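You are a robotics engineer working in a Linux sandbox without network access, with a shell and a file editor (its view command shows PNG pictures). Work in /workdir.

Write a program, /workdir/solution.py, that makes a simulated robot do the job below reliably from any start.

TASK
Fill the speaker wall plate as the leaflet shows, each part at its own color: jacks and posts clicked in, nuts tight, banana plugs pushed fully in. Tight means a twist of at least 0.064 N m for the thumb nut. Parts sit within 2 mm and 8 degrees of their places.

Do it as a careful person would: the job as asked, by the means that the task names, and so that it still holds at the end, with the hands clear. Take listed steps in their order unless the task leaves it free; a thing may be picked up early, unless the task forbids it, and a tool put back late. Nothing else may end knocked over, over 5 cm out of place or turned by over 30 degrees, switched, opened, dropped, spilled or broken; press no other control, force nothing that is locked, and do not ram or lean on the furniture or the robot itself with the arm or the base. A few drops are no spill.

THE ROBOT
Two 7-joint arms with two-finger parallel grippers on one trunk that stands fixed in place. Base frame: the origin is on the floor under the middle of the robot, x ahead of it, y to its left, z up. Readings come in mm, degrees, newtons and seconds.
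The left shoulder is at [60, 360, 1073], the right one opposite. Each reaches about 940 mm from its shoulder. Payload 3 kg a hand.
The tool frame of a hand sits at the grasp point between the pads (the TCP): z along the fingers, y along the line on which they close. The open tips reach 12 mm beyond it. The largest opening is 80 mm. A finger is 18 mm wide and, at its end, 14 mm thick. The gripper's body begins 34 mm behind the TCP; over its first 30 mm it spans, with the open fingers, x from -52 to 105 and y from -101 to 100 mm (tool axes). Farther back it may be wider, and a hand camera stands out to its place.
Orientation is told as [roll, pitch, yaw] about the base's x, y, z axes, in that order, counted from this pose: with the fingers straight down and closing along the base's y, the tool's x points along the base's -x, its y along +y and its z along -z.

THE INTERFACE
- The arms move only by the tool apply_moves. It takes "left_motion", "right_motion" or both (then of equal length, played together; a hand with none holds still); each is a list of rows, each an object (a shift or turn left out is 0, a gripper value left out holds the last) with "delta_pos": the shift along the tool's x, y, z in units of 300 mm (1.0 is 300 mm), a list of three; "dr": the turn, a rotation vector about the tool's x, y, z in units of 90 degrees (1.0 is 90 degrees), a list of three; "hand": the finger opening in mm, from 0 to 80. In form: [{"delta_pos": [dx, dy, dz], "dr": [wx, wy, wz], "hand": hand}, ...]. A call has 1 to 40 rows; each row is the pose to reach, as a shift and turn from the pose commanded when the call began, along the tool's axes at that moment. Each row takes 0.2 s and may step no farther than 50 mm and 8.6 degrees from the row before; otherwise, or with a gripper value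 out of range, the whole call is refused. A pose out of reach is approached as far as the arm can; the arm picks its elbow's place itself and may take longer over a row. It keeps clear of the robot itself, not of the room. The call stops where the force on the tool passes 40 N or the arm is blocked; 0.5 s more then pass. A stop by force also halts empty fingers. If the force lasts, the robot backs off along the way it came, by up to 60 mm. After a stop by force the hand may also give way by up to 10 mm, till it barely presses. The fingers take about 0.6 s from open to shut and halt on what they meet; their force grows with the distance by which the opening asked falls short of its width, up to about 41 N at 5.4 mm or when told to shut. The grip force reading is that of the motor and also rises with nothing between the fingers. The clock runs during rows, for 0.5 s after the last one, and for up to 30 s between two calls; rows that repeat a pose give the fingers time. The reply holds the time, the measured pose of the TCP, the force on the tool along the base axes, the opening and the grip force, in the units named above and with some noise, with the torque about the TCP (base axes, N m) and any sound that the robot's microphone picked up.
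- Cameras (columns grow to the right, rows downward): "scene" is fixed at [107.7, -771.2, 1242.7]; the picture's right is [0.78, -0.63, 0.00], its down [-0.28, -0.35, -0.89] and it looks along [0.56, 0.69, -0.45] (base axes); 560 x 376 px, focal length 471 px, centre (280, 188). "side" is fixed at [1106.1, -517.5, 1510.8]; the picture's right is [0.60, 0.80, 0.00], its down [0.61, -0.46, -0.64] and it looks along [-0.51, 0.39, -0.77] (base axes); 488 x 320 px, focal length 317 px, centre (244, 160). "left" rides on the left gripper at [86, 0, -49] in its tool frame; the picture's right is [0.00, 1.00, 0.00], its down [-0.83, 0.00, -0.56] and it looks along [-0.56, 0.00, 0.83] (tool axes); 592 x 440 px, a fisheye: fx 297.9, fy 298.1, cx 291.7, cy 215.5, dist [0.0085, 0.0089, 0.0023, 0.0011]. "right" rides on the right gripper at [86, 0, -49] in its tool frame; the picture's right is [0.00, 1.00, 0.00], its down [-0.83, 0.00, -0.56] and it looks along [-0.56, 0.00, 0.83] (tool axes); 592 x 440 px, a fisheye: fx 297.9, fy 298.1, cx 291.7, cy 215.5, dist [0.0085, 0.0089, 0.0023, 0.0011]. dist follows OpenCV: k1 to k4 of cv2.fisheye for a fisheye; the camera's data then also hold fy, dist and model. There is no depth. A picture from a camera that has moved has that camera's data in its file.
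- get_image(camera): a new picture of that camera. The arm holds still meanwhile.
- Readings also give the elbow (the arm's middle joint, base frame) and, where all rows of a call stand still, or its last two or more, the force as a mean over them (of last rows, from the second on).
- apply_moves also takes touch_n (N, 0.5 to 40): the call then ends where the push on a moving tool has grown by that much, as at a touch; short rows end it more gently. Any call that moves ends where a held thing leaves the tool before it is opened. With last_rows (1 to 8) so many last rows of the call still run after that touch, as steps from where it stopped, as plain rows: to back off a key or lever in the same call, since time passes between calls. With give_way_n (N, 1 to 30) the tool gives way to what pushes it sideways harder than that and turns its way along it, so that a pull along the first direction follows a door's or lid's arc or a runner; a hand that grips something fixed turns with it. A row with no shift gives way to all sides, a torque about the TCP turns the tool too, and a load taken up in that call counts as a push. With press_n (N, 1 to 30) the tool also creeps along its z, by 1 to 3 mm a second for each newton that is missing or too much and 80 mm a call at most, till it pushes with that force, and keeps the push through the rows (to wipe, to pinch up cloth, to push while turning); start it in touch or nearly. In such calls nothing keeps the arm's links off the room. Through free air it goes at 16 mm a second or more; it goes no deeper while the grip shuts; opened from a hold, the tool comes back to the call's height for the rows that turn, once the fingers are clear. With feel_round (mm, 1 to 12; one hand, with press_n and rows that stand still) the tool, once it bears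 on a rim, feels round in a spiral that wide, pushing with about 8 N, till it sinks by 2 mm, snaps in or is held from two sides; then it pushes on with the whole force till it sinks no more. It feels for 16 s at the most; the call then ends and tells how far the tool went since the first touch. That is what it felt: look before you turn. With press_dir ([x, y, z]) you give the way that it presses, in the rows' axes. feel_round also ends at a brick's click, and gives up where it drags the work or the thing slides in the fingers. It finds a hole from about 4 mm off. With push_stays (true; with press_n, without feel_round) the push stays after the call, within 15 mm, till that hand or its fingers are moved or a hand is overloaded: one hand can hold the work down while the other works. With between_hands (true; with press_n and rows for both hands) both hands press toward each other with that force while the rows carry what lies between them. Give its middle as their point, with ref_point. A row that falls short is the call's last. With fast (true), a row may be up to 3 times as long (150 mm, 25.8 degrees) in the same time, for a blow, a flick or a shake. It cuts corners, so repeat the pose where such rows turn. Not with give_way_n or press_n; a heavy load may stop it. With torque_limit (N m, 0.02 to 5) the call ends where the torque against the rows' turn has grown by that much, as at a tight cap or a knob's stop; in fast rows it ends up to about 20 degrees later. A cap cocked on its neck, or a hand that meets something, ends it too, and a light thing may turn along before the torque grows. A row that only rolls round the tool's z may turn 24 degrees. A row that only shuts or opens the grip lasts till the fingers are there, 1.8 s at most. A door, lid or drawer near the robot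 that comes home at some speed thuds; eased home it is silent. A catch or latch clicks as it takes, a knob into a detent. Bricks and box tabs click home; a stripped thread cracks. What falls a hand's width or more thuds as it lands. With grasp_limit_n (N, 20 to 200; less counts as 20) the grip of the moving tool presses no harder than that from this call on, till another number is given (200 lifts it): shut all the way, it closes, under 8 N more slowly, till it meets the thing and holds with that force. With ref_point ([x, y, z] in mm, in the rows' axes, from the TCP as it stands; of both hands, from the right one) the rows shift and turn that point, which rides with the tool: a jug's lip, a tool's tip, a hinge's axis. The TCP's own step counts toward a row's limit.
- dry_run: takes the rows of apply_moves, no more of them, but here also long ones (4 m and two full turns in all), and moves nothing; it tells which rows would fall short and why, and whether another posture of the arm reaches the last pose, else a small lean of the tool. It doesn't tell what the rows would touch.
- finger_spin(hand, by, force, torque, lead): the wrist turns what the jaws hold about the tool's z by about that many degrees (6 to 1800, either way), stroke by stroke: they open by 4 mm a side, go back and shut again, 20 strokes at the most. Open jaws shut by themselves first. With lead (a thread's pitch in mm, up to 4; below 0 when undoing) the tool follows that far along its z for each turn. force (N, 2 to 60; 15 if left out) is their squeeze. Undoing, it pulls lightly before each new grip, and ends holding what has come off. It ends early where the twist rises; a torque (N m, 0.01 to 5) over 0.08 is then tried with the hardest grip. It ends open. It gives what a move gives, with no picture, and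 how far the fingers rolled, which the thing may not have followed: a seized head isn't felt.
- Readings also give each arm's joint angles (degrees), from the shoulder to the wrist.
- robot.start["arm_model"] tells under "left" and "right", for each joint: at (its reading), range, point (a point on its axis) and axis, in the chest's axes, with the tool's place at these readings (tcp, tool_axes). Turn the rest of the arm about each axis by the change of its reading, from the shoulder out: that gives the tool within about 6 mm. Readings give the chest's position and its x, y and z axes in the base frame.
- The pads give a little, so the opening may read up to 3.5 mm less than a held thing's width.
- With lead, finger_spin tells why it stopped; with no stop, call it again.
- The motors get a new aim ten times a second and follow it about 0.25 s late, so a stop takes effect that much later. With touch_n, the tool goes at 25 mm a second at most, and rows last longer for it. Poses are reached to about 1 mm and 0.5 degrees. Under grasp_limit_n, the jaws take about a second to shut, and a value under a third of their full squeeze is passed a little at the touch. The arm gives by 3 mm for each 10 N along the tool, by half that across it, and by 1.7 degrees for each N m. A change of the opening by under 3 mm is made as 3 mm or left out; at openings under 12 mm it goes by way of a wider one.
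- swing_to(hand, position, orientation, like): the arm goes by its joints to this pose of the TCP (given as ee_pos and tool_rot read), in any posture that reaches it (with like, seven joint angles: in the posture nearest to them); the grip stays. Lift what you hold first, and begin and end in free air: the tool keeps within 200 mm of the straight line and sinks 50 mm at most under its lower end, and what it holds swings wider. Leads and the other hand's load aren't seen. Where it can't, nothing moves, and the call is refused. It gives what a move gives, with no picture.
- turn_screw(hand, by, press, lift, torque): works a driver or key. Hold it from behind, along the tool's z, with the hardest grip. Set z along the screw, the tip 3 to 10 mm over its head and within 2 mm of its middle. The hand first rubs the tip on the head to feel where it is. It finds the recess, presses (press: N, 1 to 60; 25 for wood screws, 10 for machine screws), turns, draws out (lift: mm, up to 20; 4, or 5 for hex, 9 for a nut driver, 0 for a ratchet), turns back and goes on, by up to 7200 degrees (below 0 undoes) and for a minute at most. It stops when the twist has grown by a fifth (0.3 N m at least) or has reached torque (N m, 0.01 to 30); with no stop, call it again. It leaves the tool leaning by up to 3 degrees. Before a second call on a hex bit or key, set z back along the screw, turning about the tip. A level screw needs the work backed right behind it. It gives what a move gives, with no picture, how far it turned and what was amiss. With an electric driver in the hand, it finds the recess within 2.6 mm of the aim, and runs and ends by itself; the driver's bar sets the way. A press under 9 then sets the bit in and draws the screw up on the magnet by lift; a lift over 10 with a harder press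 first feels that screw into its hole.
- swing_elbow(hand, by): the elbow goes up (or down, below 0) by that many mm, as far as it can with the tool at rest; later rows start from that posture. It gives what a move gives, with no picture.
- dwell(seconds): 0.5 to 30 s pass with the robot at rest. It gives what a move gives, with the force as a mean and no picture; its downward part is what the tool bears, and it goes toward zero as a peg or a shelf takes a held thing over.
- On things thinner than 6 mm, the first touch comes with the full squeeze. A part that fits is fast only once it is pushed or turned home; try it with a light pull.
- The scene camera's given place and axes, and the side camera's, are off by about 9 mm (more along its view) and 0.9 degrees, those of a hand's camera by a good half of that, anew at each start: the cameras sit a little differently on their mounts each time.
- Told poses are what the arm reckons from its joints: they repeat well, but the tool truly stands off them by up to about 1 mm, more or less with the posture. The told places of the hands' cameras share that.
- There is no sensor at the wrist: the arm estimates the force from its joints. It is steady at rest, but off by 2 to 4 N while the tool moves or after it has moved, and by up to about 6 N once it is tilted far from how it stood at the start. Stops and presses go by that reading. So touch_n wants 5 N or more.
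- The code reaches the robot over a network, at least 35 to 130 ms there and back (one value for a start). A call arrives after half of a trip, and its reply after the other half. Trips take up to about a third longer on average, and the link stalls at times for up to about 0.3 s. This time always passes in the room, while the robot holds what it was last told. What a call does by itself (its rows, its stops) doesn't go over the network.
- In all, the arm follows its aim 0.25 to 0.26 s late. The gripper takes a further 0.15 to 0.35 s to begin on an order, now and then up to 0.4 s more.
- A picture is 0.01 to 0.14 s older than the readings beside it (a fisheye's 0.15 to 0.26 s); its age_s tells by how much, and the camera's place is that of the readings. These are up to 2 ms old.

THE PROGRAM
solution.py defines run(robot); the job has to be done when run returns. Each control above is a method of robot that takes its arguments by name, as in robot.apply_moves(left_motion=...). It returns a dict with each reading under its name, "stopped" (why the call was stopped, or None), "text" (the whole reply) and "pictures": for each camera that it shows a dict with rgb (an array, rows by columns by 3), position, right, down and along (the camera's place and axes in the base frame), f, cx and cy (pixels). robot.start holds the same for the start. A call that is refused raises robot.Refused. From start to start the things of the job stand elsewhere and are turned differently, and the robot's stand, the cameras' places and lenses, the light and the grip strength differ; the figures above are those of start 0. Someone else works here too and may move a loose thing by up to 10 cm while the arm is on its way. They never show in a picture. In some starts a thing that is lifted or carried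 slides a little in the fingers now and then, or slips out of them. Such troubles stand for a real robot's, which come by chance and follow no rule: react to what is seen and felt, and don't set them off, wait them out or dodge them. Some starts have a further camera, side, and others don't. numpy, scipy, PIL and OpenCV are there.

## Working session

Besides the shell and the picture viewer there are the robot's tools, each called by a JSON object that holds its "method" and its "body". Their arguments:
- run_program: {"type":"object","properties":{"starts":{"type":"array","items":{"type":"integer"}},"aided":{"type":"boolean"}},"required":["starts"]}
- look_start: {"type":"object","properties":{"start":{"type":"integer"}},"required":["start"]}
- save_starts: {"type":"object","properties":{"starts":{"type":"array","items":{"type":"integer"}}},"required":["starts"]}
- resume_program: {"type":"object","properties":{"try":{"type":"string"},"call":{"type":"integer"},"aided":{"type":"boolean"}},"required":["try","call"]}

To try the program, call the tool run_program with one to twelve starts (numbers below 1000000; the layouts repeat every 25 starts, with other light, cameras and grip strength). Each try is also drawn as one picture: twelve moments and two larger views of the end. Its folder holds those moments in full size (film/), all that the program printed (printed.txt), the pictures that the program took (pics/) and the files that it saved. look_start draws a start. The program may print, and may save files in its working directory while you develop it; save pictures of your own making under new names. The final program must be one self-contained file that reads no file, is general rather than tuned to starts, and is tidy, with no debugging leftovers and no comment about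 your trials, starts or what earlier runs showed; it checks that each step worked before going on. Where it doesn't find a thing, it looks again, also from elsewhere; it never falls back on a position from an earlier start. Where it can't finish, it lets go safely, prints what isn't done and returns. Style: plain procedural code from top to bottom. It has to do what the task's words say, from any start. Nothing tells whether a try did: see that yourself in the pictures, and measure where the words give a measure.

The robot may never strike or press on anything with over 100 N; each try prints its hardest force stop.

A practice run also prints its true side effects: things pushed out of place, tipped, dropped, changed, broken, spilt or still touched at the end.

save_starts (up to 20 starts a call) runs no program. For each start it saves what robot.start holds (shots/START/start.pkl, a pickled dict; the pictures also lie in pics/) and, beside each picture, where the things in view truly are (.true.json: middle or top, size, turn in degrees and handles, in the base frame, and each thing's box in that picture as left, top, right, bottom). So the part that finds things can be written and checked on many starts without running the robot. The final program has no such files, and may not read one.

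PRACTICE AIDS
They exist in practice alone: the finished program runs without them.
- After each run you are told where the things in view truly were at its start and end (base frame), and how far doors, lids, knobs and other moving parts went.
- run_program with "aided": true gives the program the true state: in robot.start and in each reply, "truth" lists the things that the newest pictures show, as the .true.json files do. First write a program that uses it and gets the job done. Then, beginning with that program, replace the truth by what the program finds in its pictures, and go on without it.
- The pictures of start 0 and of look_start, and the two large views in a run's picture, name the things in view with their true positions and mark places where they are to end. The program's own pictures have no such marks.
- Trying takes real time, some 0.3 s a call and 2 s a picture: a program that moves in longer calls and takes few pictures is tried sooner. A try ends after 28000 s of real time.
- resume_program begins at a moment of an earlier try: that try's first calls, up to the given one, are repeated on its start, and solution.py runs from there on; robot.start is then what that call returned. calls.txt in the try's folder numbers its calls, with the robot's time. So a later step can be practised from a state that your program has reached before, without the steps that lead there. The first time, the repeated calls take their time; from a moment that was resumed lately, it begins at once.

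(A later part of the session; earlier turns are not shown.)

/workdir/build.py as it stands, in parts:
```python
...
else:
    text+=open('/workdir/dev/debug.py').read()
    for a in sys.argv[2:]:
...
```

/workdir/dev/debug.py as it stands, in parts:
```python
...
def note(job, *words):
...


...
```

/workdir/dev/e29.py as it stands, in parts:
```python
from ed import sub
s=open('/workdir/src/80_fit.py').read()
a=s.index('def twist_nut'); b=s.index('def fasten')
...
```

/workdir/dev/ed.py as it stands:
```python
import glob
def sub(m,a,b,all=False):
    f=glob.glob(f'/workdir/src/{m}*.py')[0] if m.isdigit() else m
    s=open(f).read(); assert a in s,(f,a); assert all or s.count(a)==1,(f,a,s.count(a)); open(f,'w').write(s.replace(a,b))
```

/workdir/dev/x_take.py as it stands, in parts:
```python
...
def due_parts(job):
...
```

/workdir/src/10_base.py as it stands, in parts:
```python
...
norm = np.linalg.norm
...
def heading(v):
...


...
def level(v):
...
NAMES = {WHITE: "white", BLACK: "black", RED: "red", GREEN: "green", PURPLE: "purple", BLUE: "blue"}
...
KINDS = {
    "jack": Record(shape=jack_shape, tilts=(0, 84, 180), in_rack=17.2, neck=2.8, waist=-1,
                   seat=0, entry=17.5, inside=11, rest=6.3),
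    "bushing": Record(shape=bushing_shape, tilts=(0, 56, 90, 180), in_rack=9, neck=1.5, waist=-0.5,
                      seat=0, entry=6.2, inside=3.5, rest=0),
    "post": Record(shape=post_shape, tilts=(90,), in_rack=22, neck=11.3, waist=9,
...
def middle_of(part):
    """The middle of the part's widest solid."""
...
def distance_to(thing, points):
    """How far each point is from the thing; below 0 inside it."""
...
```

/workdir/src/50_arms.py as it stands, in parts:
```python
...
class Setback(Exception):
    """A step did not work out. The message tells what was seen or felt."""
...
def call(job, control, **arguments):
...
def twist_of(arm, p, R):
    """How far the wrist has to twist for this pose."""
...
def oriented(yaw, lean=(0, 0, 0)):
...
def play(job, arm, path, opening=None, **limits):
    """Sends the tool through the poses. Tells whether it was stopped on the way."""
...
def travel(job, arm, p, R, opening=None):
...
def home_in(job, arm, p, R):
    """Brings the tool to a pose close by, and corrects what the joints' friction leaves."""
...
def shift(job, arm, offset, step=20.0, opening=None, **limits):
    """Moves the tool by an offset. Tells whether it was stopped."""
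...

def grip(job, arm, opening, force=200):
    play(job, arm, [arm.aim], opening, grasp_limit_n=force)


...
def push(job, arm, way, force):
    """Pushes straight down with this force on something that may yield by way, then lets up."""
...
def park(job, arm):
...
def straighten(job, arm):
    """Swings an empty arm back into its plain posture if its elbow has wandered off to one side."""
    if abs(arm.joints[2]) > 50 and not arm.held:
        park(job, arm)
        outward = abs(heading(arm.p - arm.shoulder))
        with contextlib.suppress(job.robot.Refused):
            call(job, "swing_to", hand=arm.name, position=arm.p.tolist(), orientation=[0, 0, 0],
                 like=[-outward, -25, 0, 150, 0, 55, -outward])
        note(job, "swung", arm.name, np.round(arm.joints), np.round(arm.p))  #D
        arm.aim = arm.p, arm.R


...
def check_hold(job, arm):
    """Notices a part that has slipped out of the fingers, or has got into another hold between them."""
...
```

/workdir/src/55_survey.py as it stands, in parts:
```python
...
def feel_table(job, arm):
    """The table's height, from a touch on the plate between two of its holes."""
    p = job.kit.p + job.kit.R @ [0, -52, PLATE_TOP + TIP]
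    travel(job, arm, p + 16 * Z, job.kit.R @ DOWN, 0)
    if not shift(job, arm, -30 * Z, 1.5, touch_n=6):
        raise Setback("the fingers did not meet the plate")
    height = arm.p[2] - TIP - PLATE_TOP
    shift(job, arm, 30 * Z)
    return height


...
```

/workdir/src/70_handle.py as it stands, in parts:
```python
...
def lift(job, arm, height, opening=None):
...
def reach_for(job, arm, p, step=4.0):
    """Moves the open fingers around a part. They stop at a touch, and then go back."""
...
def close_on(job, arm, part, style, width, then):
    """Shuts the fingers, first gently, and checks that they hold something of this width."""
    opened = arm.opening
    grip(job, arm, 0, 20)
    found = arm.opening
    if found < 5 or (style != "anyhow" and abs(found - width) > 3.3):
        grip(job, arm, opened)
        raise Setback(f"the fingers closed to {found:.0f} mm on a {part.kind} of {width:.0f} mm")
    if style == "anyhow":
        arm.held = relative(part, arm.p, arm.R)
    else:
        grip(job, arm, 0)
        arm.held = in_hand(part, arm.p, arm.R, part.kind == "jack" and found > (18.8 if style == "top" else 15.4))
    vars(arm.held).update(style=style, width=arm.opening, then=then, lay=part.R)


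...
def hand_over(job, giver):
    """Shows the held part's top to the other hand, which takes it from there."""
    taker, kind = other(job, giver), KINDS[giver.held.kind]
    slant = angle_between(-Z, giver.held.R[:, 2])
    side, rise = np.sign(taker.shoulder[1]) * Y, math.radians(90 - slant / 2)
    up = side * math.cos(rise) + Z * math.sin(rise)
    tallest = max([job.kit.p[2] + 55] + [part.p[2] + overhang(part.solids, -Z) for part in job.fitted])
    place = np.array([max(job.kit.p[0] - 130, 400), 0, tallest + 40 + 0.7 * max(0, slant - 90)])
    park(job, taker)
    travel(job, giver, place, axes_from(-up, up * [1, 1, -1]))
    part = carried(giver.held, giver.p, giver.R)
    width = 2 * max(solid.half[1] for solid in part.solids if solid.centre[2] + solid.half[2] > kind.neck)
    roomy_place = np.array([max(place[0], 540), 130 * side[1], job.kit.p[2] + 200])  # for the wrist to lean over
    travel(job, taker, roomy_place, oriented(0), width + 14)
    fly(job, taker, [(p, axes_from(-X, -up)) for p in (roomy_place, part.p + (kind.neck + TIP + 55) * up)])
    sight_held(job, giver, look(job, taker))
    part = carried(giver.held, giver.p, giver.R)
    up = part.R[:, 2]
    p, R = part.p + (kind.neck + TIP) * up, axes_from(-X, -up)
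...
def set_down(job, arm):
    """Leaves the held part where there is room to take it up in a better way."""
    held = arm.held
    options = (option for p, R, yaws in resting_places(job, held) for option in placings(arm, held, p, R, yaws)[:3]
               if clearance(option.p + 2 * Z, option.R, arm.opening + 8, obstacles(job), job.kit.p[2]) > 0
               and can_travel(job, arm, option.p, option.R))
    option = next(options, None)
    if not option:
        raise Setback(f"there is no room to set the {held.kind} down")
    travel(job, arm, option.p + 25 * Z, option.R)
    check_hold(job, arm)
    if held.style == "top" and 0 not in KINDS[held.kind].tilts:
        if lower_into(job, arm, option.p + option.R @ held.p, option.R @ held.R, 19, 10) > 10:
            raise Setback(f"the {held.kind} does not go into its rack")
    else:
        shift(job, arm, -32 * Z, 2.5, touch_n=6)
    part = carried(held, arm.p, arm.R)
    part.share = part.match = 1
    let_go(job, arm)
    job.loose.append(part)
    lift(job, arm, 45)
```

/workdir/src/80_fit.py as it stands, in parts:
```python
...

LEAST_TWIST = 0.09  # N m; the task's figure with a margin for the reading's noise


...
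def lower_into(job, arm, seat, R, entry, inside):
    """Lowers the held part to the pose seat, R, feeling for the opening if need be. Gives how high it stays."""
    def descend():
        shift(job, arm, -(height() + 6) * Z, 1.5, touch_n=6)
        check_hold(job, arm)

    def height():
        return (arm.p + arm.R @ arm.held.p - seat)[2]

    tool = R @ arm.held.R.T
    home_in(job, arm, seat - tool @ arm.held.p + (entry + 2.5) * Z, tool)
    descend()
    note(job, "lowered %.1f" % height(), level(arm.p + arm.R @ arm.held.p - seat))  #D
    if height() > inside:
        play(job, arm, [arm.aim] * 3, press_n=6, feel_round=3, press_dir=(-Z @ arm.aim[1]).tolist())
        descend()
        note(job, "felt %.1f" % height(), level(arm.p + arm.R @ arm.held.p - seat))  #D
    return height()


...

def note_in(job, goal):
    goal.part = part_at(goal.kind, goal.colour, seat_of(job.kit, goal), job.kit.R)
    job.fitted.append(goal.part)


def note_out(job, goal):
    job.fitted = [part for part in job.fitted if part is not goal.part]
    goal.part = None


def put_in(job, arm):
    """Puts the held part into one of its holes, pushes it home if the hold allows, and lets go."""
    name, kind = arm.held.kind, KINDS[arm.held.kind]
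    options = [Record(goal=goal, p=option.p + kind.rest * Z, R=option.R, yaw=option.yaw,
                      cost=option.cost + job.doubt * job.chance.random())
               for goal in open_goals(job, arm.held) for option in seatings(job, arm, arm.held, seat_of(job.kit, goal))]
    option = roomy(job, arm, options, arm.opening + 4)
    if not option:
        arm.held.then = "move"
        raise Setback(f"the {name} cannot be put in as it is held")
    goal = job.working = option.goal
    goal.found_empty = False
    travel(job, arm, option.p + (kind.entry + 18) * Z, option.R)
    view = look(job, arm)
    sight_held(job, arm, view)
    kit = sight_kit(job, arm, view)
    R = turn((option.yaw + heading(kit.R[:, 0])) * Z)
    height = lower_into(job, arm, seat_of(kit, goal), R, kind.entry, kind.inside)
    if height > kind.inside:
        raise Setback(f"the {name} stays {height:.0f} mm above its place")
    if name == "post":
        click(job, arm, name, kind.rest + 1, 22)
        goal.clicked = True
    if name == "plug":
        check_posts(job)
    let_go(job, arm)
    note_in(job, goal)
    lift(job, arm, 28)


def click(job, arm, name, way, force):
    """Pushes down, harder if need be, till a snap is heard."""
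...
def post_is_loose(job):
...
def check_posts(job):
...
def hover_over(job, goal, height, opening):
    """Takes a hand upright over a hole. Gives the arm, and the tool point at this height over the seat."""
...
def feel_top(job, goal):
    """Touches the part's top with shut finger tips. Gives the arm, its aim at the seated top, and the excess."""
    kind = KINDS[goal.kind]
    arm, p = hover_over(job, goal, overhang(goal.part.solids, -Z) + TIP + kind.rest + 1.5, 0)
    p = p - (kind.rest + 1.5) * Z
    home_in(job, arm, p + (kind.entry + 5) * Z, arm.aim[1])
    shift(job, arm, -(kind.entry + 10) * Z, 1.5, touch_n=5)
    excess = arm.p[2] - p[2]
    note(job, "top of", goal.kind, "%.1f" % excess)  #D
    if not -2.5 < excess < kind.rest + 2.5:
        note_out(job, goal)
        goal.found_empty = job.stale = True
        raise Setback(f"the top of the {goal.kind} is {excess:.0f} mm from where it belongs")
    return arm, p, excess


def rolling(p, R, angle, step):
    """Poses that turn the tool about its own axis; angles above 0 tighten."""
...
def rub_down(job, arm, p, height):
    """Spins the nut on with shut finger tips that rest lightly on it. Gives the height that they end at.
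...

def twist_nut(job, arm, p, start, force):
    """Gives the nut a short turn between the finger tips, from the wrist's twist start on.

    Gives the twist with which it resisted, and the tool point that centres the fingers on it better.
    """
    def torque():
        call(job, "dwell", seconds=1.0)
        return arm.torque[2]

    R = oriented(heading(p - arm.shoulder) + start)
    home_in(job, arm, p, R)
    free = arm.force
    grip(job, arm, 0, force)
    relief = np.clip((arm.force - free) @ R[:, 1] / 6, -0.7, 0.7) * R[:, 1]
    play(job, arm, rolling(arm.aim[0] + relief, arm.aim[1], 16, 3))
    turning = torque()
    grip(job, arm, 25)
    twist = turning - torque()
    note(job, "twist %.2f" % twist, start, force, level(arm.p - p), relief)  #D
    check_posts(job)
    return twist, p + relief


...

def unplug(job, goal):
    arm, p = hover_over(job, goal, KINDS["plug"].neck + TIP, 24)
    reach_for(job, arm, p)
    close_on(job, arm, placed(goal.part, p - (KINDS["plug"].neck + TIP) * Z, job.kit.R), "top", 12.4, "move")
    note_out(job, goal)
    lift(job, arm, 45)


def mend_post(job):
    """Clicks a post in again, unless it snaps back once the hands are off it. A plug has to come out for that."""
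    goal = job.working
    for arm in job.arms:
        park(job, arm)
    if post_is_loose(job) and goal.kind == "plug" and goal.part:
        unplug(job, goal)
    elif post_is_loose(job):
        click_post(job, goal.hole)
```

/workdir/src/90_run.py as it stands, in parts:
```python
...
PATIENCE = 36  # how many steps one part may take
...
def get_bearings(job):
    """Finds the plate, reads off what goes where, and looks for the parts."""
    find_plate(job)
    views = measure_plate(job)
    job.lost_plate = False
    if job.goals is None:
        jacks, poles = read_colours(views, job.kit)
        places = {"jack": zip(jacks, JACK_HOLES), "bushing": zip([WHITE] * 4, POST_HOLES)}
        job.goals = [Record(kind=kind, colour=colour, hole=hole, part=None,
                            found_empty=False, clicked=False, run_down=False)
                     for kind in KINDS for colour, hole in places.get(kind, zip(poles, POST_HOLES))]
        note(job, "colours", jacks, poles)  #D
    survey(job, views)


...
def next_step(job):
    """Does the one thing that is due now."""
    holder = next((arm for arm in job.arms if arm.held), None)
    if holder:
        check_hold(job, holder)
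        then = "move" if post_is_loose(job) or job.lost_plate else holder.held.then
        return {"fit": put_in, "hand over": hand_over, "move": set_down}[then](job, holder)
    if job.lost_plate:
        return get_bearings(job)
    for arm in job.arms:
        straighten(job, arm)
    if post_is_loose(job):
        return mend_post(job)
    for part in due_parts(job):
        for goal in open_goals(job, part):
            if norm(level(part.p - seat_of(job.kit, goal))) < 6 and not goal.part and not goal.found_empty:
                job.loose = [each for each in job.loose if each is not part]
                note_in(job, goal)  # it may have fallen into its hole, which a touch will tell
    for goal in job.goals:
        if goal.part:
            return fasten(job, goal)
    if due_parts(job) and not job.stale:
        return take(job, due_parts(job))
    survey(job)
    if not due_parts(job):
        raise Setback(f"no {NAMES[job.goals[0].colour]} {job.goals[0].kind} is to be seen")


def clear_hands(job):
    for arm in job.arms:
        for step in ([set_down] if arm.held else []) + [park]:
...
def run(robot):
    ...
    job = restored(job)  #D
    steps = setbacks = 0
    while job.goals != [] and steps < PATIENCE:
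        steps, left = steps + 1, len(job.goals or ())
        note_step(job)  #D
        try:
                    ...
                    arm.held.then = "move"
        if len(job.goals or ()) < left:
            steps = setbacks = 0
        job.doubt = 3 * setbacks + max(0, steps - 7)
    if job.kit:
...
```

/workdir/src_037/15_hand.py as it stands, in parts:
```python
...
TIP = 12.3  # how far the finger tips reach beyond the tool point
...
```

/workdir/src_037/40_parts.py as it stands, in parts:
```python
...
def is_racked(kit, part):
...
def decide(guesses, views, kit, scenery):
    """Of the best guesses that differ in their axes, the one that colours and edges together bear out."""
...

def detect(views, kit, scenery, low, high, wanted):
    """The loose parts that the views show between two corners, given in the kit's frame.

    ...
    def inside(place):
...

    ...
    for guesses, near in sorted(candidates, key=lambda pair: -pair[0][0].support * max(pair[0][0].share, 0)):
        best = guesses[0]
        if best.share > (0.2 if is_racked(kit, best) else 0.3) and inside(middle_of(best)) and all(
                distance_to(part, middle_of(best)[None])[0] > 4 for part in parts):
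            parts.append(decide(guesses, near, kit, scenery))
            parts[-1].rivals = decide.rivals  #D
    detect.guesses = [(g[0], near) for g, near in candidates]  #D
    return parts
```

```bash
cd /workdir; cat > dev/w2.py <<'EOF'
import glob,re
for f in sorted(glob.glob('/workdir/runs/03[789]_*/log.txt')):
    L=open(f).read().split('\n'); opt=None
    for i,l in enumerate(L):
        if ' option ' in l: opt=l
        if "'grasp_limit_n': 20" in l and opt and 'anyhow' in opt:
            o=float(re.search(r' o ([\d.]+)',l).group(1)); F=re.search(r'F \[(.*?)\]',l).group(1)
            w=opt.split()
            out='ok'
            n=0
            for m in L[i+1:]:
                if 'SETBACK' in m: out=m.split('SETBACK')[1]; break
                if 'STEP' in m:
                    n+=1
                    if n==2: break
            print(f.split('/')[3][:3],f.split('/')[3][9:],l.split()[0],w[5],re.search(r'lean.*',opt).group(0),'| found',o,'F',F,out[:40])
            opt=None
EOF
python3 dev/w2.py | sort -k4,4 -s | cut -c1-150
```

```text
037 0 113 jack lean 40 twist 148 open 53/26 cost 56.5 room 68 | found 8.0 F 2.4, -0.4, -1.8  the jack is no longer between the finge
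037 0 193 jack lean 40 twist -143 open 37/22 cost 56.6 room 13 | found 18.0 F 1.3, 2.0, 3.5 ok
037 13 94 jack lean 0 twist 47 open 31/19 cost 35.1 room 21 | found 20.6 F 1.2, -0.8, 1.9 ok
037 13 158 jack lean 24 twist -50 open 46/34 cost 38.5 room 6 | found 33.9 F -0.9, -1.8, 1.2 ok
037 13 243 jack lean 0 twist -18 open 33/16 cost 38.1 room 244 | found 15.7 F -0.7, -0.7, 1.3 ok
037 13 267 jack lean 8 twist -13 open 33/20 cost 38.1 room 237 | found 16.1 F -0.3, -0.2, 1.8 ok
037 17 132 jack lean 0 twist 57 open 30/18 cost 43.6 room 28 | found 0.0 F -1.0, 1.2, 1.3  the fingers closed to 0 mm on a jack of
037 18 61 jack lean 0 twist -28 open 46/34 cost 35.2 room 54 | found 34.0 F 2.2, 1.1, 1.7 ok
037 18 155 jack lean 16 twist 113 open 46/34 cost 37.8 room 9 | found 34.0 F 0.2, -0.8, 2.3 ok
037 18 230 jack lean 0 twist 59 open 36/22 cost 42.6 room 8 | found 20.7 F 1.6, -1.7, 0.7 ok
037 21 94 jack lean 0 twist -18 open 39/26 cost 38.6 room 37 | found 26.8 F 0.3, 1.1, 0.9 ok
037 21 110 jack lean 0 twist 10 open 39/26 cost 35.2 room 214 | found 27.0 F -0.7, 0.4, 0.3 ok
037 21 165 jack lean 0 twist 9 open 46/34 cost 38.8 room 50 | found 33.8 F -1.5, -1.2, -1.2 ok
037 22 62 jack lean 24 twist -26 open 30/18 cost 36.1 room 65 | found 20.4 F 1.7, 1.0, 1.7 ok
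037 22 84 jack lean 8 twist -47 open 31/18 cost 38.7 room 39 | found 15.5 F 0.8, -0.3, 0.9 ok
037 4 134 jack lean 16 twist -0 open 41/27 cost 46.5 room 16 | found 8.0 F -0.7, 0.4, 4.2 ok
037 5 101 jack lean 8 twist -3 open 32/19 cost 41.4 room 1 | found 0.0 F -0.8, 0.4, 2.5  the fingers closed to 0 mm on a jack of
037 5 119 jack lean 0 twist -18 open 31/19 cost 33.7 room 50 | found 20.6 F -0.5, -0.6, 1.1 ok
037 5 200 jack lean 0 twist -6 open 46/34 cost 41.1 room 43 | found 33.7 F 0.4, 0.0, 0.4 ok
038 21 94 jack lean 8 twist -28 open 41/29 cost 39.0 room 35 | found 26.5 F -1.2, 1.2, 2.0 ok
038 21 121 jack lean 32 twist -76 open 30/18 cost 41.0 room 207 | found 20.0 F -1.3, -1.2, -0.6 ok
038 21 200 jack lean 0 twist 9 open 46/34 cost 38.8 room 48 | found 34.0 F -2.2, 0.6, -0.6 ok
038 21 216 jack lean 0 twist 8 open 46/34 cost 34.7 room 210 | found 34.0 F -2.6, 0.6, -1.8 ok
038 21 231 jack lean 0 twist 8 open 46/34 cost 34.5 room 210 | found 33.8 F -1.2, 1.4, -1.8 ok
038 22 61 jack lean 8 twist -39 open 30/18 cost 37.2 room 50 | found 15.5 F 0.9, 0.5, -0.3 ok
038 22 123 jack lean 24 twist -28 open 30/18 cost 36.3 room 66 | found 20.4 F 1.7, 0.8, 2.5 ok
038 22 183 jack lean 45 twist -203 open 31/19 cost 63.7 room 29 | found 20.8 F 1.2, 0.3, 1.9 ok
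039 101 62 jack lean 24 twist -19 open 46/34 cost 43.1 room 95 | found 33.6 F -0.2, 2.4, 0.2 ok
039 101 129 jack lean 40 twist -199 open 46/34 cost 50.8 room 49 | found 34.2 F 1.0, 2.4, 0.5 ok
039 101 185 jack lean 16 twist 189 open 40/27 cost 52.5 room 27 | found 26.1 F 0.2, -0.7, -0.6 ok
039 102 93 jack lean 16 twist -15 open 46/34 cost 36.7 room 33 | found 0.0 F -0.4, -0.2, 1.0  the fingers closed to 0 mm on a jack of
039 102 109 jack lean 0 twist -32 open 47/34 cost 45.1 room 42 | found 34.4 F 0.9, 1.8, 1.1 ok
039 102 165 jack lean 8 twist 1 open 40/28 cost 41.2 room 45 | found 26.4 F -0.1, -1.0, 2.1 ok
039 110 62 jack lean 24 twist -161 open 30/18 cost 39.0 room 41 | found 20.4 F -0.7, -0.6, 2.0 ok
039 110 179 jack lean 40 twist 163 open 47/35 cost 51.6 room 24 | found 35.1 F -2.7, -1.9, 2.2  the jack is no longer between the finge
039 110 275 jack lean 16 twist 200 open 38/25 cost 54.4 room 12 | found 0.0 F 0.8, -1.3, 1.6  the fingers closed to 0 mm on a jack of
039 110 291 jack lean 8 twist 23 open 40/27 cost 48.0 room 21 | found 26.0 F -0.3, -1.1, 0.8  the jack is no longer between the finge
039 110 340 jack lean 8 twist 8 open 30/18 cost 41.0 room 7 | found 20.4 F -0.1, -1.0, -0.2 ok
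039 112 134 jack lean 0 twist -33 open 46/34 cost 34.9 room 20 | found 34.0 F 0.2, 0.2, 1.0 ok
039 114 62 jack lean 16 twist -26 open 47/35 cost 39.6 room 11 | found 34.5 F 0.9, 0.6, 1.5 ok
039 114 116 jack lean 0 twist -29 open 30/18 cost 43.4 room 60 | found 15.5 F -1.9, 0.3, -0.2 ok
039 114 174 jack lean 8 twist -46 open 30/18 cost 43.5 room 38 | found 20.2 F -0.2, 1.1, 0.2 ok
039 123 105 jack lean 0 twist 57 open 39/26 cost 35.6 room 20 | found 26.6 F -0.7, -0.6, 0.6 ok
039 123 162 jack lean 16 twist -146 open 46/34 cost 38.8 room 59 | found 33.9 F -1.2, -0.1, 2.0 ok
039 124 61 jack lean 0 twist 2 open 38/25 cost 45.4 room 9 | found 26.1 F 0.6, 0.8, 0.6 ok
039 124 119 jack lean 0 twist -77 open 31/18 cost 45.1 room 9 | found 15.6 F 0.3, 1.0, 0.2 ok
039 124 176 jack lean 24 twist -63 open 30/18 cost 47.0 room 12 | found 15.2 F 3.9, 0.7, 0.2  the jack is no longer between the finge
039 124 223 jack lean 0 twist 34 open 46/34 cost 39.3 room 17 | found 33.5 F 0.6, 1.3, 0.1 ok
039 112 866 plug lean 8 twist 9 open 63/51 cost 33.1 room 191 | found 50.3 F -1.1, -0.6, 1.2 ok
037 17 343 post lean 8 twist -57 open 57/45 cost 38.4 room 105 | found 44.6 F 0.5, 0.0, 2.0 ok
037 17 392 post lean 8 twist -16 open 36/23 cost 45.1 room 135 | found 23.2 F 0.8, -0.9, 1.4 ok
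037 18 440 post lean 0 twist -40 open 29/17 cost 34.2 room 187 | found 16.9 F 0.1, 1.7, -1.5 ok
037 18 485 post lean 0 twist -29 open 56/44 cost 40.0 room 115 | found 44.6 F 1.1, 1.4, -1.7 ok
037 21 643 post lean 0 twist 1 open 29/17 cost 32.0 room 128 | found 17.0 F -2.2, -0.6, -0.6 ok
037 21 690 post lean 16 twist -58 open 57/45 cost 41.0 room 75 | found 44.5 F -0.7, 0.3, 0.1 ok
037 4 359 post lean 0 twist -1 open 29/17 cost 32.0 room 145 | found 16.9 F -0.2, -0.8, 1.0 ok
037 4 408 post lean 0 twist -61 open 56/44 cost 36.4 room 68 | found 44.6 F -0.7, -0.2, 0.8 ok
037 4 458 post lean 0 twist 16 open 56/44 cost 36.3 room 101 | found 44.6 F -1.2, 2.2, 2.3 ok
037 4 504 post lean 0 twist 19 open 57/45 cost 37.2 room 117 | found 44.6 F 1.0, -1.3, 0.8 ok
037 5 414 post lean 0 twist -37 open 56/44 cost 36.0 room 115 | found 44.6 F 0.6, -1.1, 2.4 ok
037 5 459 post lean 16 twist 29 open 56/44 cost 43.9 room 208 | found 21.9 F 4.2, -0.3, 0.9  the post is no longer between the finge
038 15 62 post lean 0 twist 6 open 57/45 cost 38.8 room 107 | found 44.5 F 0.9, -1.1, -2.7 ok
038 15 91 post lean 17 twist -171 open 31/18 cost 101.5 room 13 | found 18.5 F 1.1, 0.7, -0.9  the post is no longer between the finge
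038 9 62 post lean 30 twist 125 open 22/9 cost 45.6 room 121 | found 8.5 F -1.5, -0.4, 1.7 ok
038 9 79 post lean 0 twist 6 open 45/33 cost 53.1 room 122 | found 31.3 F -0.1, 0.6, 1.1 ok
039 101 400 post lean 0 twist 70 open 56/44 cost 33.3 room 147 | found 44.7 F -0.5, 0.8, 1.7 ok
039 101 449 post lean 16 twist 47 open 56/44 cost 36.4 room 99 | found 44.7 F 1.4, -1.2, 1.7 ok
039 102 414 post lean 8 twist 24 open 57/45 cost 44.5 room 52 | found 44.6 F 1.2, -0.2, 2.4 ok
039 107 320 post lean 0 twist -34 open 56/44 cost 35.0 room 170 | found 44.6 F -0.8, -2.3, 1.4 ok
039 107 368 post lean 8 twist -39 open 56/44 cost 47.2 room 118 | found 26.9 F 13.2, 4.0, 0.3  the post is no longer between the finge
039 107 416 post lean 16 twist 16 open 31/19 cost 43.9 room 92 | found 18.6 F 3.4, 1.5, -0.5 ok
039 110 601 post lean 0 twist -6 open 56/44 cost 39.2 room 101 | found 44.7 F 0.5, -2.7, 2.1 ok
039 112 354 post lean 0 twist -60 open 56/44 cost 33.0 room 94 | found 44.8 F 1.4, 1.0, 1.9 ok
039 112 409 post lean 0 twist -44 open 56/44 cost 44.4 room 115 | found 43.7 F 0.1, -2.4, 1.7 ok
039 114 367 post lean 0 twist 65 open 29/17 cost 34.7 room 113 | found 17.0 F -1.5, 0.3, -0.3 ok
039 114 417 post lean 0 twist 12 open 56/44 cost 35.8 room 114 | found 44.5 F -0.2, 1.8, -0.1 ok
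039 114 465 post lean 8 twist -57 open 56/44 cost 37.5 room 62 | found 44.5 F 0.4, 1.6, 0.1 ok
039 116 400 post lean 24 twist -70 open 21/9 cost 41.5 room 76 | found 8.8 F -1.1, 0.1, -0.7 ok
039 116 450 post lean 16 twist 23 open 54/42 cost 50.2 room 93 | found 24.2 F -0.8, 0.0, -1.0  the post is no longer between the finge
039 116 497 post lean 0 twist 37 open 31/19 cost 50.5 room 113 | found 18.9 F 0.2, 0.8, 0.1 ok
039 116 545 post lean 8 twist -65 open 54/42 cost 50.5 room 79 | found 25.4 F -2.0, 0.0, -1.5  the post is no longer between the finge
039 116 592 post lean 0 twist -36 open 31/19 cost 46.1 room 81 | found 18.7 F -1.5, 1.2, -1.7 ok
039 123 386 post lean 8 twist 27 open 56/44 cost 39.4 room 96 | found 31.8 F -16.2, 2.0, 5.4  the post is no longer between the finge
039 123 434 post lean 8 twist 31 open 31/19 cost 45.4 room 116 | found 18.6 F 1.1, 1.3, 0.0 ok
039 123 493 post lean 0 twist -57 open 38/25 cost 51.3 room 107 | found 22.9 F 0.4, 0.6, -0.2 ok
039 124 435 post lean 8 twist 19 open 56/44 cost 33.1 room 84 | found 44.9 F -0.4, 1.4, 0.8 ok
039 124 486 post lean 0 twist 24 open 57/45 cost 42.9 room 87 | found 44.5 F 0.3, 0.5, 0.4 ok
```

```bash
cd /workdir; cp -r src src_039; cat > /tmp/e.py <<'EOF'
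import sys; sys.path.insert(0,'/workdir/dev')
from ed import sub
# detection: rival readings of one thing
sub('40','''        best = guesses[0]
        if best.share > (0.2 if is_racked(kit, best) else 0.3) and inside(middle_of(best)) and all(
                distance_to(part, middle_of(best)[None])[0] > 4 for part in parts):
            parts.append(decide(guesses, near, kit, scenery))
            parts[-1].rivals = decide.rivals  #D
    detect.guesses = [(g[0], near) for g, near in candidates]  #D
    return parts
''','''        best = guesses[0]
        apart = all(distance_to(part, middle_of(best)[None])[0] > 4 for part in parts)
        if inside(middle_of(best)) and (best.share > 0.2 if is_racked(kit, best) else best.share > 0.3 and apart):
            parts.append(decide(guesses, near, kit, scenery))
            parts[-1].rivals = decide.rivals  #D
    detect.guesses = [(g[0], near) for g, near in candidates]  #D
    detect.all = parts  #D
    return without_rivals(parts)
''')
sub('40','''def detect(views''','''def without_rivals(parts):
    """The parts, the best borne out first, less those that would lie inside a better one."""
    kept = []
    for part in sorted(parts, key=lambda part: -part.share - 2 * part.match):
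        points = np.vstack([part.skin @ part.R.T + part.p, middle_of(part)])
        if all(distance_to(each, points).min() > -2.5 for each in kept):
            kept.append(part)
    return kept


def detect(views''')
# holds
sub('70','''    if found < 5 or (style != "anyhow" and abs(found - width) > 3.3):''','''    if found < 5 or abs(found - width) > (8 if style == "anyhow" else 3.3):''')
sub('70','then=then, lay=part.R)','then=then, lay=arm.R @ arm.held.R)')
sub('70','''    park(job, taker)
    travel(job, giver, place''','''    park(job, taker)
    straighten(job, taker)
    travel(job, giver, place''')
sub('50','''    """Swings an empty arm back into its plain posture if its elbow has wandered off to one side."""
    if abs(arm.joints[2]) > 50 and not arm.held:''','''    """Swings the arm back into its plain posture if its elbow has wandered off to one side."""
    if abs(arm.joints[2]) > (30 if arm.parked else 50):''')
sub('70','''    if not option:
        raise Setback(f"there is no room to set the {held.kind} down")''','''    if not option:
        straighten(job, arm)
        raise Setback(f"there is no room to set the {held.kind} down")''')
sub('70','''        shift(job, arm, -32 * Z, 2.5, touch_n=6)
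''','''        touch_down(job, arm, option.p[2] - 7, option.p[2] + 3)
''')
sub('50','''def grip(job''','''def touch_down(job, arm, bottom, expected=-math.inf, force=6):
    """Lowers the tool till it touches, or to the height bottom. Tells whether it touched.

    The force reading jumps at times, so a touch above the expected height has to be felt twice.
    """
    last = math.inf
    for _ in range(4):
        if not shift(job, arm, (bottom - arm.aim[0][2]) * Z, 1.5, touch_n=force):
            return False
        if arm.p[2] < expected or last - arm.p[2] < 0.8:
            break
        last = arm.p[2]
    return True


def grip(job''')
sub('55','''    if not shift(job, arm, -30 * Z, 1.5, touch_n=6):''','''    if not touch_down(job, arm, p[2] - 14):''')
sub('10','seat=0, entry=17.5, inside=11, rest=6.3','seat=0, entry=17.5, inside=9, rest=6.3')
sub('80','''    def descend():
        shift(job, arm, -(height() + 6) * Z, 1.5, touch_n=6)
        check_hold(job, arm)
''','''    def descend():
        touch_down(job, arm, seated[2] - 6, seated[2] + inside)
        check_hold(job, arm)
''')
sub('80','''    home_in(job, arm, seat - tool @ arm.held.p + (entry + 2.5) * Z, tool)
''','''    seated = seat - tool @ arm.held.p
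    home_in(job, arm, seated + (entry + 2.5) * Z, tool)
''')
sub('80','''LEAST_TWIST = 0.09  # N m; the task's figure with a margin for the reading's noise
''','''TIGHT = 0.064  # N m
TIGHT_MARGIN = 0.05  # the reading is noisy, so a nut's twists have to pass TIGHT by this much in all
''')
sub('80','''def note_in(job, goal):''','''def new_goal(kind, colour, hole, part=None):
    return Record(kind=kind, colour=colour, hole=hole, part=part, found_empty=False, clicked=False)


def note_in(job, goal):''')
sub('80','''    goal.part = None


def put_in''','''    goal.part = None


def note_missing(job, goal):
    note_out(job, goal)
    goal.found_empty = job.stale = True


def put_in''')
sub('80','''    shift(job, arm, -(kind.entry + 10) * Z, 1.5, touch_n=5)
''','''    touch_down(job, arm, p[2] - 6, p[2] + kind.rest + 1.5, 5)
''')
sub('80','''    if not -2.5 < excess < kind.rest + 2.5:
        note_out(job, goal)
        goal.found_empty = job.stale = True
''','''    if not -2.5 < excess < kind.entry - 3:
        note_missing(job, goal)
''')
s=open('/workdir/src/80_fit.py').read()
a=s.index('def twist_nut('); b=s.index('def unplug(')
s=s[:a]+'''def run_down(job, arm, p, height):
    """Rubs the nut down its thread till it sinks no more. Gives the height that it ends at."""
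    heights = [math.inf, math.inf, height]
    for _ in range(15):
        heights.append(rub_down(job, arm, p, heights[-1]))
        check_posts(job)
        if heights[-4] - heights[-1] < 0.4 or (heights[-1] < 0.5 and heights[-2] - heights[-1] < 0.15):
            break
    return heights[-1]


def twist_nut(job, arm, p, start, force):
    """Gives the nut a short turn between the finger tips, from the wrist's twist start on.

    Gives the twist with which it resisted, and the tool point that centres the fingers on it better.
    """
    def torque():
        call(job, "dwell", seconds=1.0)
        return arm.torque[2]

    R = oriented(heading(p - arm.shoulder) + start)
    home_in(job, arm, p, R)
    free, heard = arm.force, len(job.sounds)
    grip(job, arm, 0, force)
    if arm.opening < 13:
        grip(job, arm, 25)
        note_missing(job, job.working)
        raise Setback("there is no nut between the fingers")
    relief = np.clip((arm.force - free) @ R[:, 1] / 6, -0.7, 0.7) * R[:, 1]
    play(job, arm, rolling(arm.aim[0] + relief, arm.aim[1], 16, 3))
    turning = torque()
    grip(job, arm, 25)
    twist = turning - torque()
    note(job, "twist %.2f" % twist, start, force, level(arm.p - p), relief, job.sounds[heard:])  #D
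    check_posts(job)
    return 0 if job.sounds[heard:] else twist, p + relief  # a post that pops and snaps back spoils the reading


def tighten(job, goal):
    """Runs the nut down its thread, and twists it till it resists hard enough.

    The pads get a purchase on the nut only where they meet its ridges, so each grip is taken at another angle.
    """
    arm, p, excess = feel_top(job, goal)
    surplus = 0
    for force, first in ((20, 0), (26, 4), (32, 2), (32, 5)):
        excess = run_down(job, arm, p, excess)
        lift(job, arm, 6)
        play(job, arm, rolling(*arm.aim, twist_of(arm, *arm.aim) - first, 23), 25)
        hold = p + (excess - 4.2) * Z
        for start in range(first, 30, 8):
            twist, hold = twist_nut(job, arm, hold, start, force)
            surplus += max(0, twist - TIGHT)
            if surplus > TIGHT_MARGIN:
                lift(job, arm, 25)
                return
        lift(job, arm, 12)
    raise Setback("the nut does not come tight")


def stack_at(job, hole):
    """The parts in and over one of the plate's holes, from the bottom up."""
    return [part for part in job.fitted if norm(((part.p - job.kit.p) @ job.kit.R)[:2] - hole) < 5]


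def click_post(job, hole):
    """Takes the post in this hole by its collar, raises it a little and pushes it home."""
    stack = stack_at(job, hole)
    job.fitted = [part for part in job.fitted if all(part is not each for each in stack)]
    try:
        arm, p = hover_over(job, new_goal("post", None, hole), TIP + 2.8, 26)
    finally:
        job.fitted += stack
    reach_for(job, arm, p)
    grip(job, arm, 0, 20)
    grip(job, arm, 0)
    try:
        lift(job, arm, 6)
        shift(job, arm, -10 * Z, 1.5, touch_n=6)
        click(job, arm, "post", 3, 22)
    finally:
        grip(job, arm, 26)
    lift(job, arm, 60)


def press_home(job, goal):
    """Feels whether the part is down as far as it goes, and pushes it there if it is not."""
    arm, p, excess = feel_top(job, goal)
    allowed = 1.2 + (KINDS["post"].rest if goal.kind == "post" else 0)
    if goal.kind == "jack" and excess > 2:
        click(job, arm, goal.kind, excess, 24)
    elif excess > allowed:
        push(job, arm, excess, 12)
    excess = arm.p[2] - p[2]
    note(job, "pressed to %.1f" % excess)  #D
    lift(job, arm, 20)
    if excess > allowed + 0.8:
        raise Setback(f"the {goal.kind} stays {excess:.0f} mm above its place")


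def fasten(job, goal):
    """Finishes what a part needs once it is in its hole."""
    job.working = goal
    if goal.kind == "nut":
        tighten(job, goal)
    elif not goal.clicked:
        press_home(job, goal)
        if goal.kind == "post":
            click_post(job, goal.hole)
    check_posts(job)
    job.goals = [each for each in job.goals if each is not goal]


'''+s[b:]
open('/workdir/src/80_fit.py','w').write(s)
sub('80','''    elif post_is_loose(job):
        click_post(job, goal.hole)
''','''    elif post_is_loose(job):
        if job.goals[0].kind == "plug":  # the grip may turn the nut
            job.goals.insert(0, new_goal("nut", goal.colour, goal.hole, stack_at(job, goal.hole)[-1]))
        click_post(job, goal.hole)
''')
sub('90','''        job.goals = [Record(kind=kind, colour=colour, hole=hole, part=None,
                            found_empty=False, clicked=False, run_down=False)
''','''        job.goals = [new_goal(kind, colour, hole)
''')
sub('90','''    if not due_parts(job):
        raise Setback(f"no {NAMES[job.goals[0].colour]} {job.goals[0].kind} is to be seen")
''','''    if not due_parts(job):
        due = [goal for goal in job.goals if goal.kind == job.goals[0].kind]
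        goal = due[job.surveys % len(due)]
        note_in(job, goal)  # it may sit in its hole unseen
        raise Setback(f"no loose {NAMES[goal.colour]} {goal.kind} is to be seen")
''')
sub('90','''    steps = setbacks = 0
    while job.goals != [] and steps < PATIENCE:
        steps, left = steps + 1, len(job.goals or ())
''','''    steps, setbacks, fewest = 0, 0, math.inf
    while job.goals != [] and steps < PATIENCE:
        steps += 1
''')
sub('90','''        if len(job.goals or ()) < left:
            steps = setbacks = 0
''','''        if job.goals is not None and len(job.goals) < fewest:
            steps, setbacks, fewest = 0, 0, len(job.goals)
''')
EOF
python3 /tmp/e.py; python3 build.py dev; cat dev/T.py
```

```text
dev 2114 lines
import sys,pickle,time,glob; sys.path.insert(0,'/workdir/dev')
from sv2 import CS
from cam import save
def load(*names):
    g=sys._getframe(1).f_globals
    for f in sorted(glob.glob('/workdir/src/*.py')):
        if not names or any(f.split('/')[-1].startswith(n) for n in names): exec(compile(open(f).read(),f,'exec'),g)
    g['np'].set_printoptions(precision=2,suppress=True,linewidth=200)
S12=(0,3,5,8,9,11,13,15,17,18,20,21)
def shots(s): return pickle.load(open(f'/workdir/runs/020_start{s}/shots.pkl','rb'))
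def truth(s): return pickle.load(open(f'/workdir/runs/020_start{s}/start.pkl','rb'))['truth']
def sheet(ims,w,f='/workdir/v/a.png'):
    import numpy as np
    ims=list(ims)
    while len(ims)%w: ims.append(ims[0]*0)
    save(f,np.vstack([np.hstack(ims[i:i+w]) for i in range(0,len(ims),w)]))
```

```bash
cd /workdir; wc -l src/*; ls; ls dev; cat build.py; cat dev/V.py
```

```text
  217 src/10_base.py
   32 src/15_hand.py
  233 src/20_sight.py
   63 src/30_plate.py
  247 src/40_parts.py
  265 src/50_arms.py
  160 src/55_survey.py
  222 src/60_plan.py
  146 src/70_handle.py
  300 src/80_fit.py
  105 src/90_run.py
 1990 total
build.py
dev
mont.py
pics
runs
shots
solution.py
src
src_034
src_037
src_039
start0
up.py
v
T.py
V.py
a.log
b.log
ba.py
ba2.py
ba8.pkl
base0.py
base1.py
cal.pkl
cam.py
debug.py
det.pkl
deta.bak
deta.pkl
detb.pkl
detx.pkl
e1.py
e10.py
e11.py
e12.py
e13.py
e14.py
e15.py
e16.py
e17.py
e18.py
e19.py
e2.py
e20.py
e21.py
e22.py
e23.py
e24.py
e25.py
e26.py
e27.py
e28.py
e29.py
e3.py
e4.py
e5.py
e6.py
e7.py
e8.py
e9.py
ed.py
edgefit.py
f1.py
far.py
fitfix.py
fitk.py
fitk2.py
fitparts.py
fs.py
g1.py
g2.log
g2.pkl
g2.py
g3.py
h1.py
h2.py
h3.py
h4.py
h5.py
hand.py
j1.py
k1.py
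k2.py
k3.py
kdata.pkl
lay.py
lay2.py
lg
lg.sh
p1.py
p2.py
px.pkl
r1.py
sv.py
sv2.py
sv3.py
t1.py
t10.py
t11.py
t12.py
t13.py
t14.py
t15.py
t16.py
t17.py
t18.py
t19.log
t19.py
t2.py
t20.py
t3.py
t4.py
t5.py
t6.py
t7.py
t8.py
t9.py
tr.py
u1.py
u2.py
vs.py
w1.py
w2.py
x_dry.py
x_mini.py
x_nut.py
x_take.py
"""build.py [final | dev [state.pkl] [stop-expression]]"""
import sys,glob,re,zlib,base64
mode=sys.argv[1] if len(sys.argv)>1 else 'dev'
text=''.join(open(f).read() for f in sorted(glob.glob('/workdir/src/*.py')))
if mode=='final':
    text=''.join(l for l in text.splitlines(True) if not l.rstrip().endswith('#D'))
else:
    text+=open('/workdir/dev/debug.py').read()
    for a in sys.argv[2:]:
        if a.endswith('.pkl'): text+='\nSTATE=%r\n'%base64.b64encode(zlib.compress(open(a,'rb').read())).decode()
        elif a.endswith('.py'): text+='\n'+open(a).read()
        elif a.isdigit(): text+='\nLIMIT=%s\nUNTIL=%d\n'%(a,__import__('time').time()+int(a)+200)
        else: text+='\nSTOP=%r\n'%a
compile(text,'solution.py','exec')
open('/workdir/solution.py','w').write(text)
print(mode,len(text.splitlines()),'lines')
from T import *
load()
def note(*a): pass
def unflat(d): 
    p=part_at(d['kind'],d['colour'],d['p'],d['R']); vars(p).update({k:v for k,v in d.items()}); return p
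def getview(f):
    d=pickle.load(open(f,'rb')); v=tint(view_of(d['picture'],d['correction']),d['light'])
    arms=[Record(**a) for a in d['arms']]
    for a in arms: a.held=unflat(a.held) if a.held else None
    v.arm=next(a for a in arms if a.name==d['arm']); v.arms=arms; v.arm.light=d['light']
    v.screens=[hand_body(a) for a in arms if a is v.arm or not a.parked]; v.d=d
    v.fitted=[unflat(p) for p in d['fitted']]; v.loose=[unflat(p) for p in d['loose']]
    v.kit=body(FIXTURES,*d['kit']) if d['kit'] else None
    return v
def show(v,things,c=None,half=60,k=4,found=True,cols=((255,255,0),(0,255,255),(255,0,255))):
    c=project(v,things[0].p if c is None else c); o=np.round(c-half).astype(int)
    im=cv2.warpAffine(v.rgb,np.array([[k,0,-k*o[0]+(k-1)/2],[0,k,-k*o[1]+(k-1)/2]],float),(2*half*k,2*half*k),flags=cv2.INTER_CUBIC)
    for t,col in zip(things,cols):
        loc,_=outline(t,v.eye,0.8); P=loc@t.R.T+t.p; s=in_sight(v,P,[t])
        for u in (project(v,P[s])-o)*k+(k-1)/2: cv2.circle(im,tuple(int(round(x)) for x in u),1,col,-1)
    return im
```

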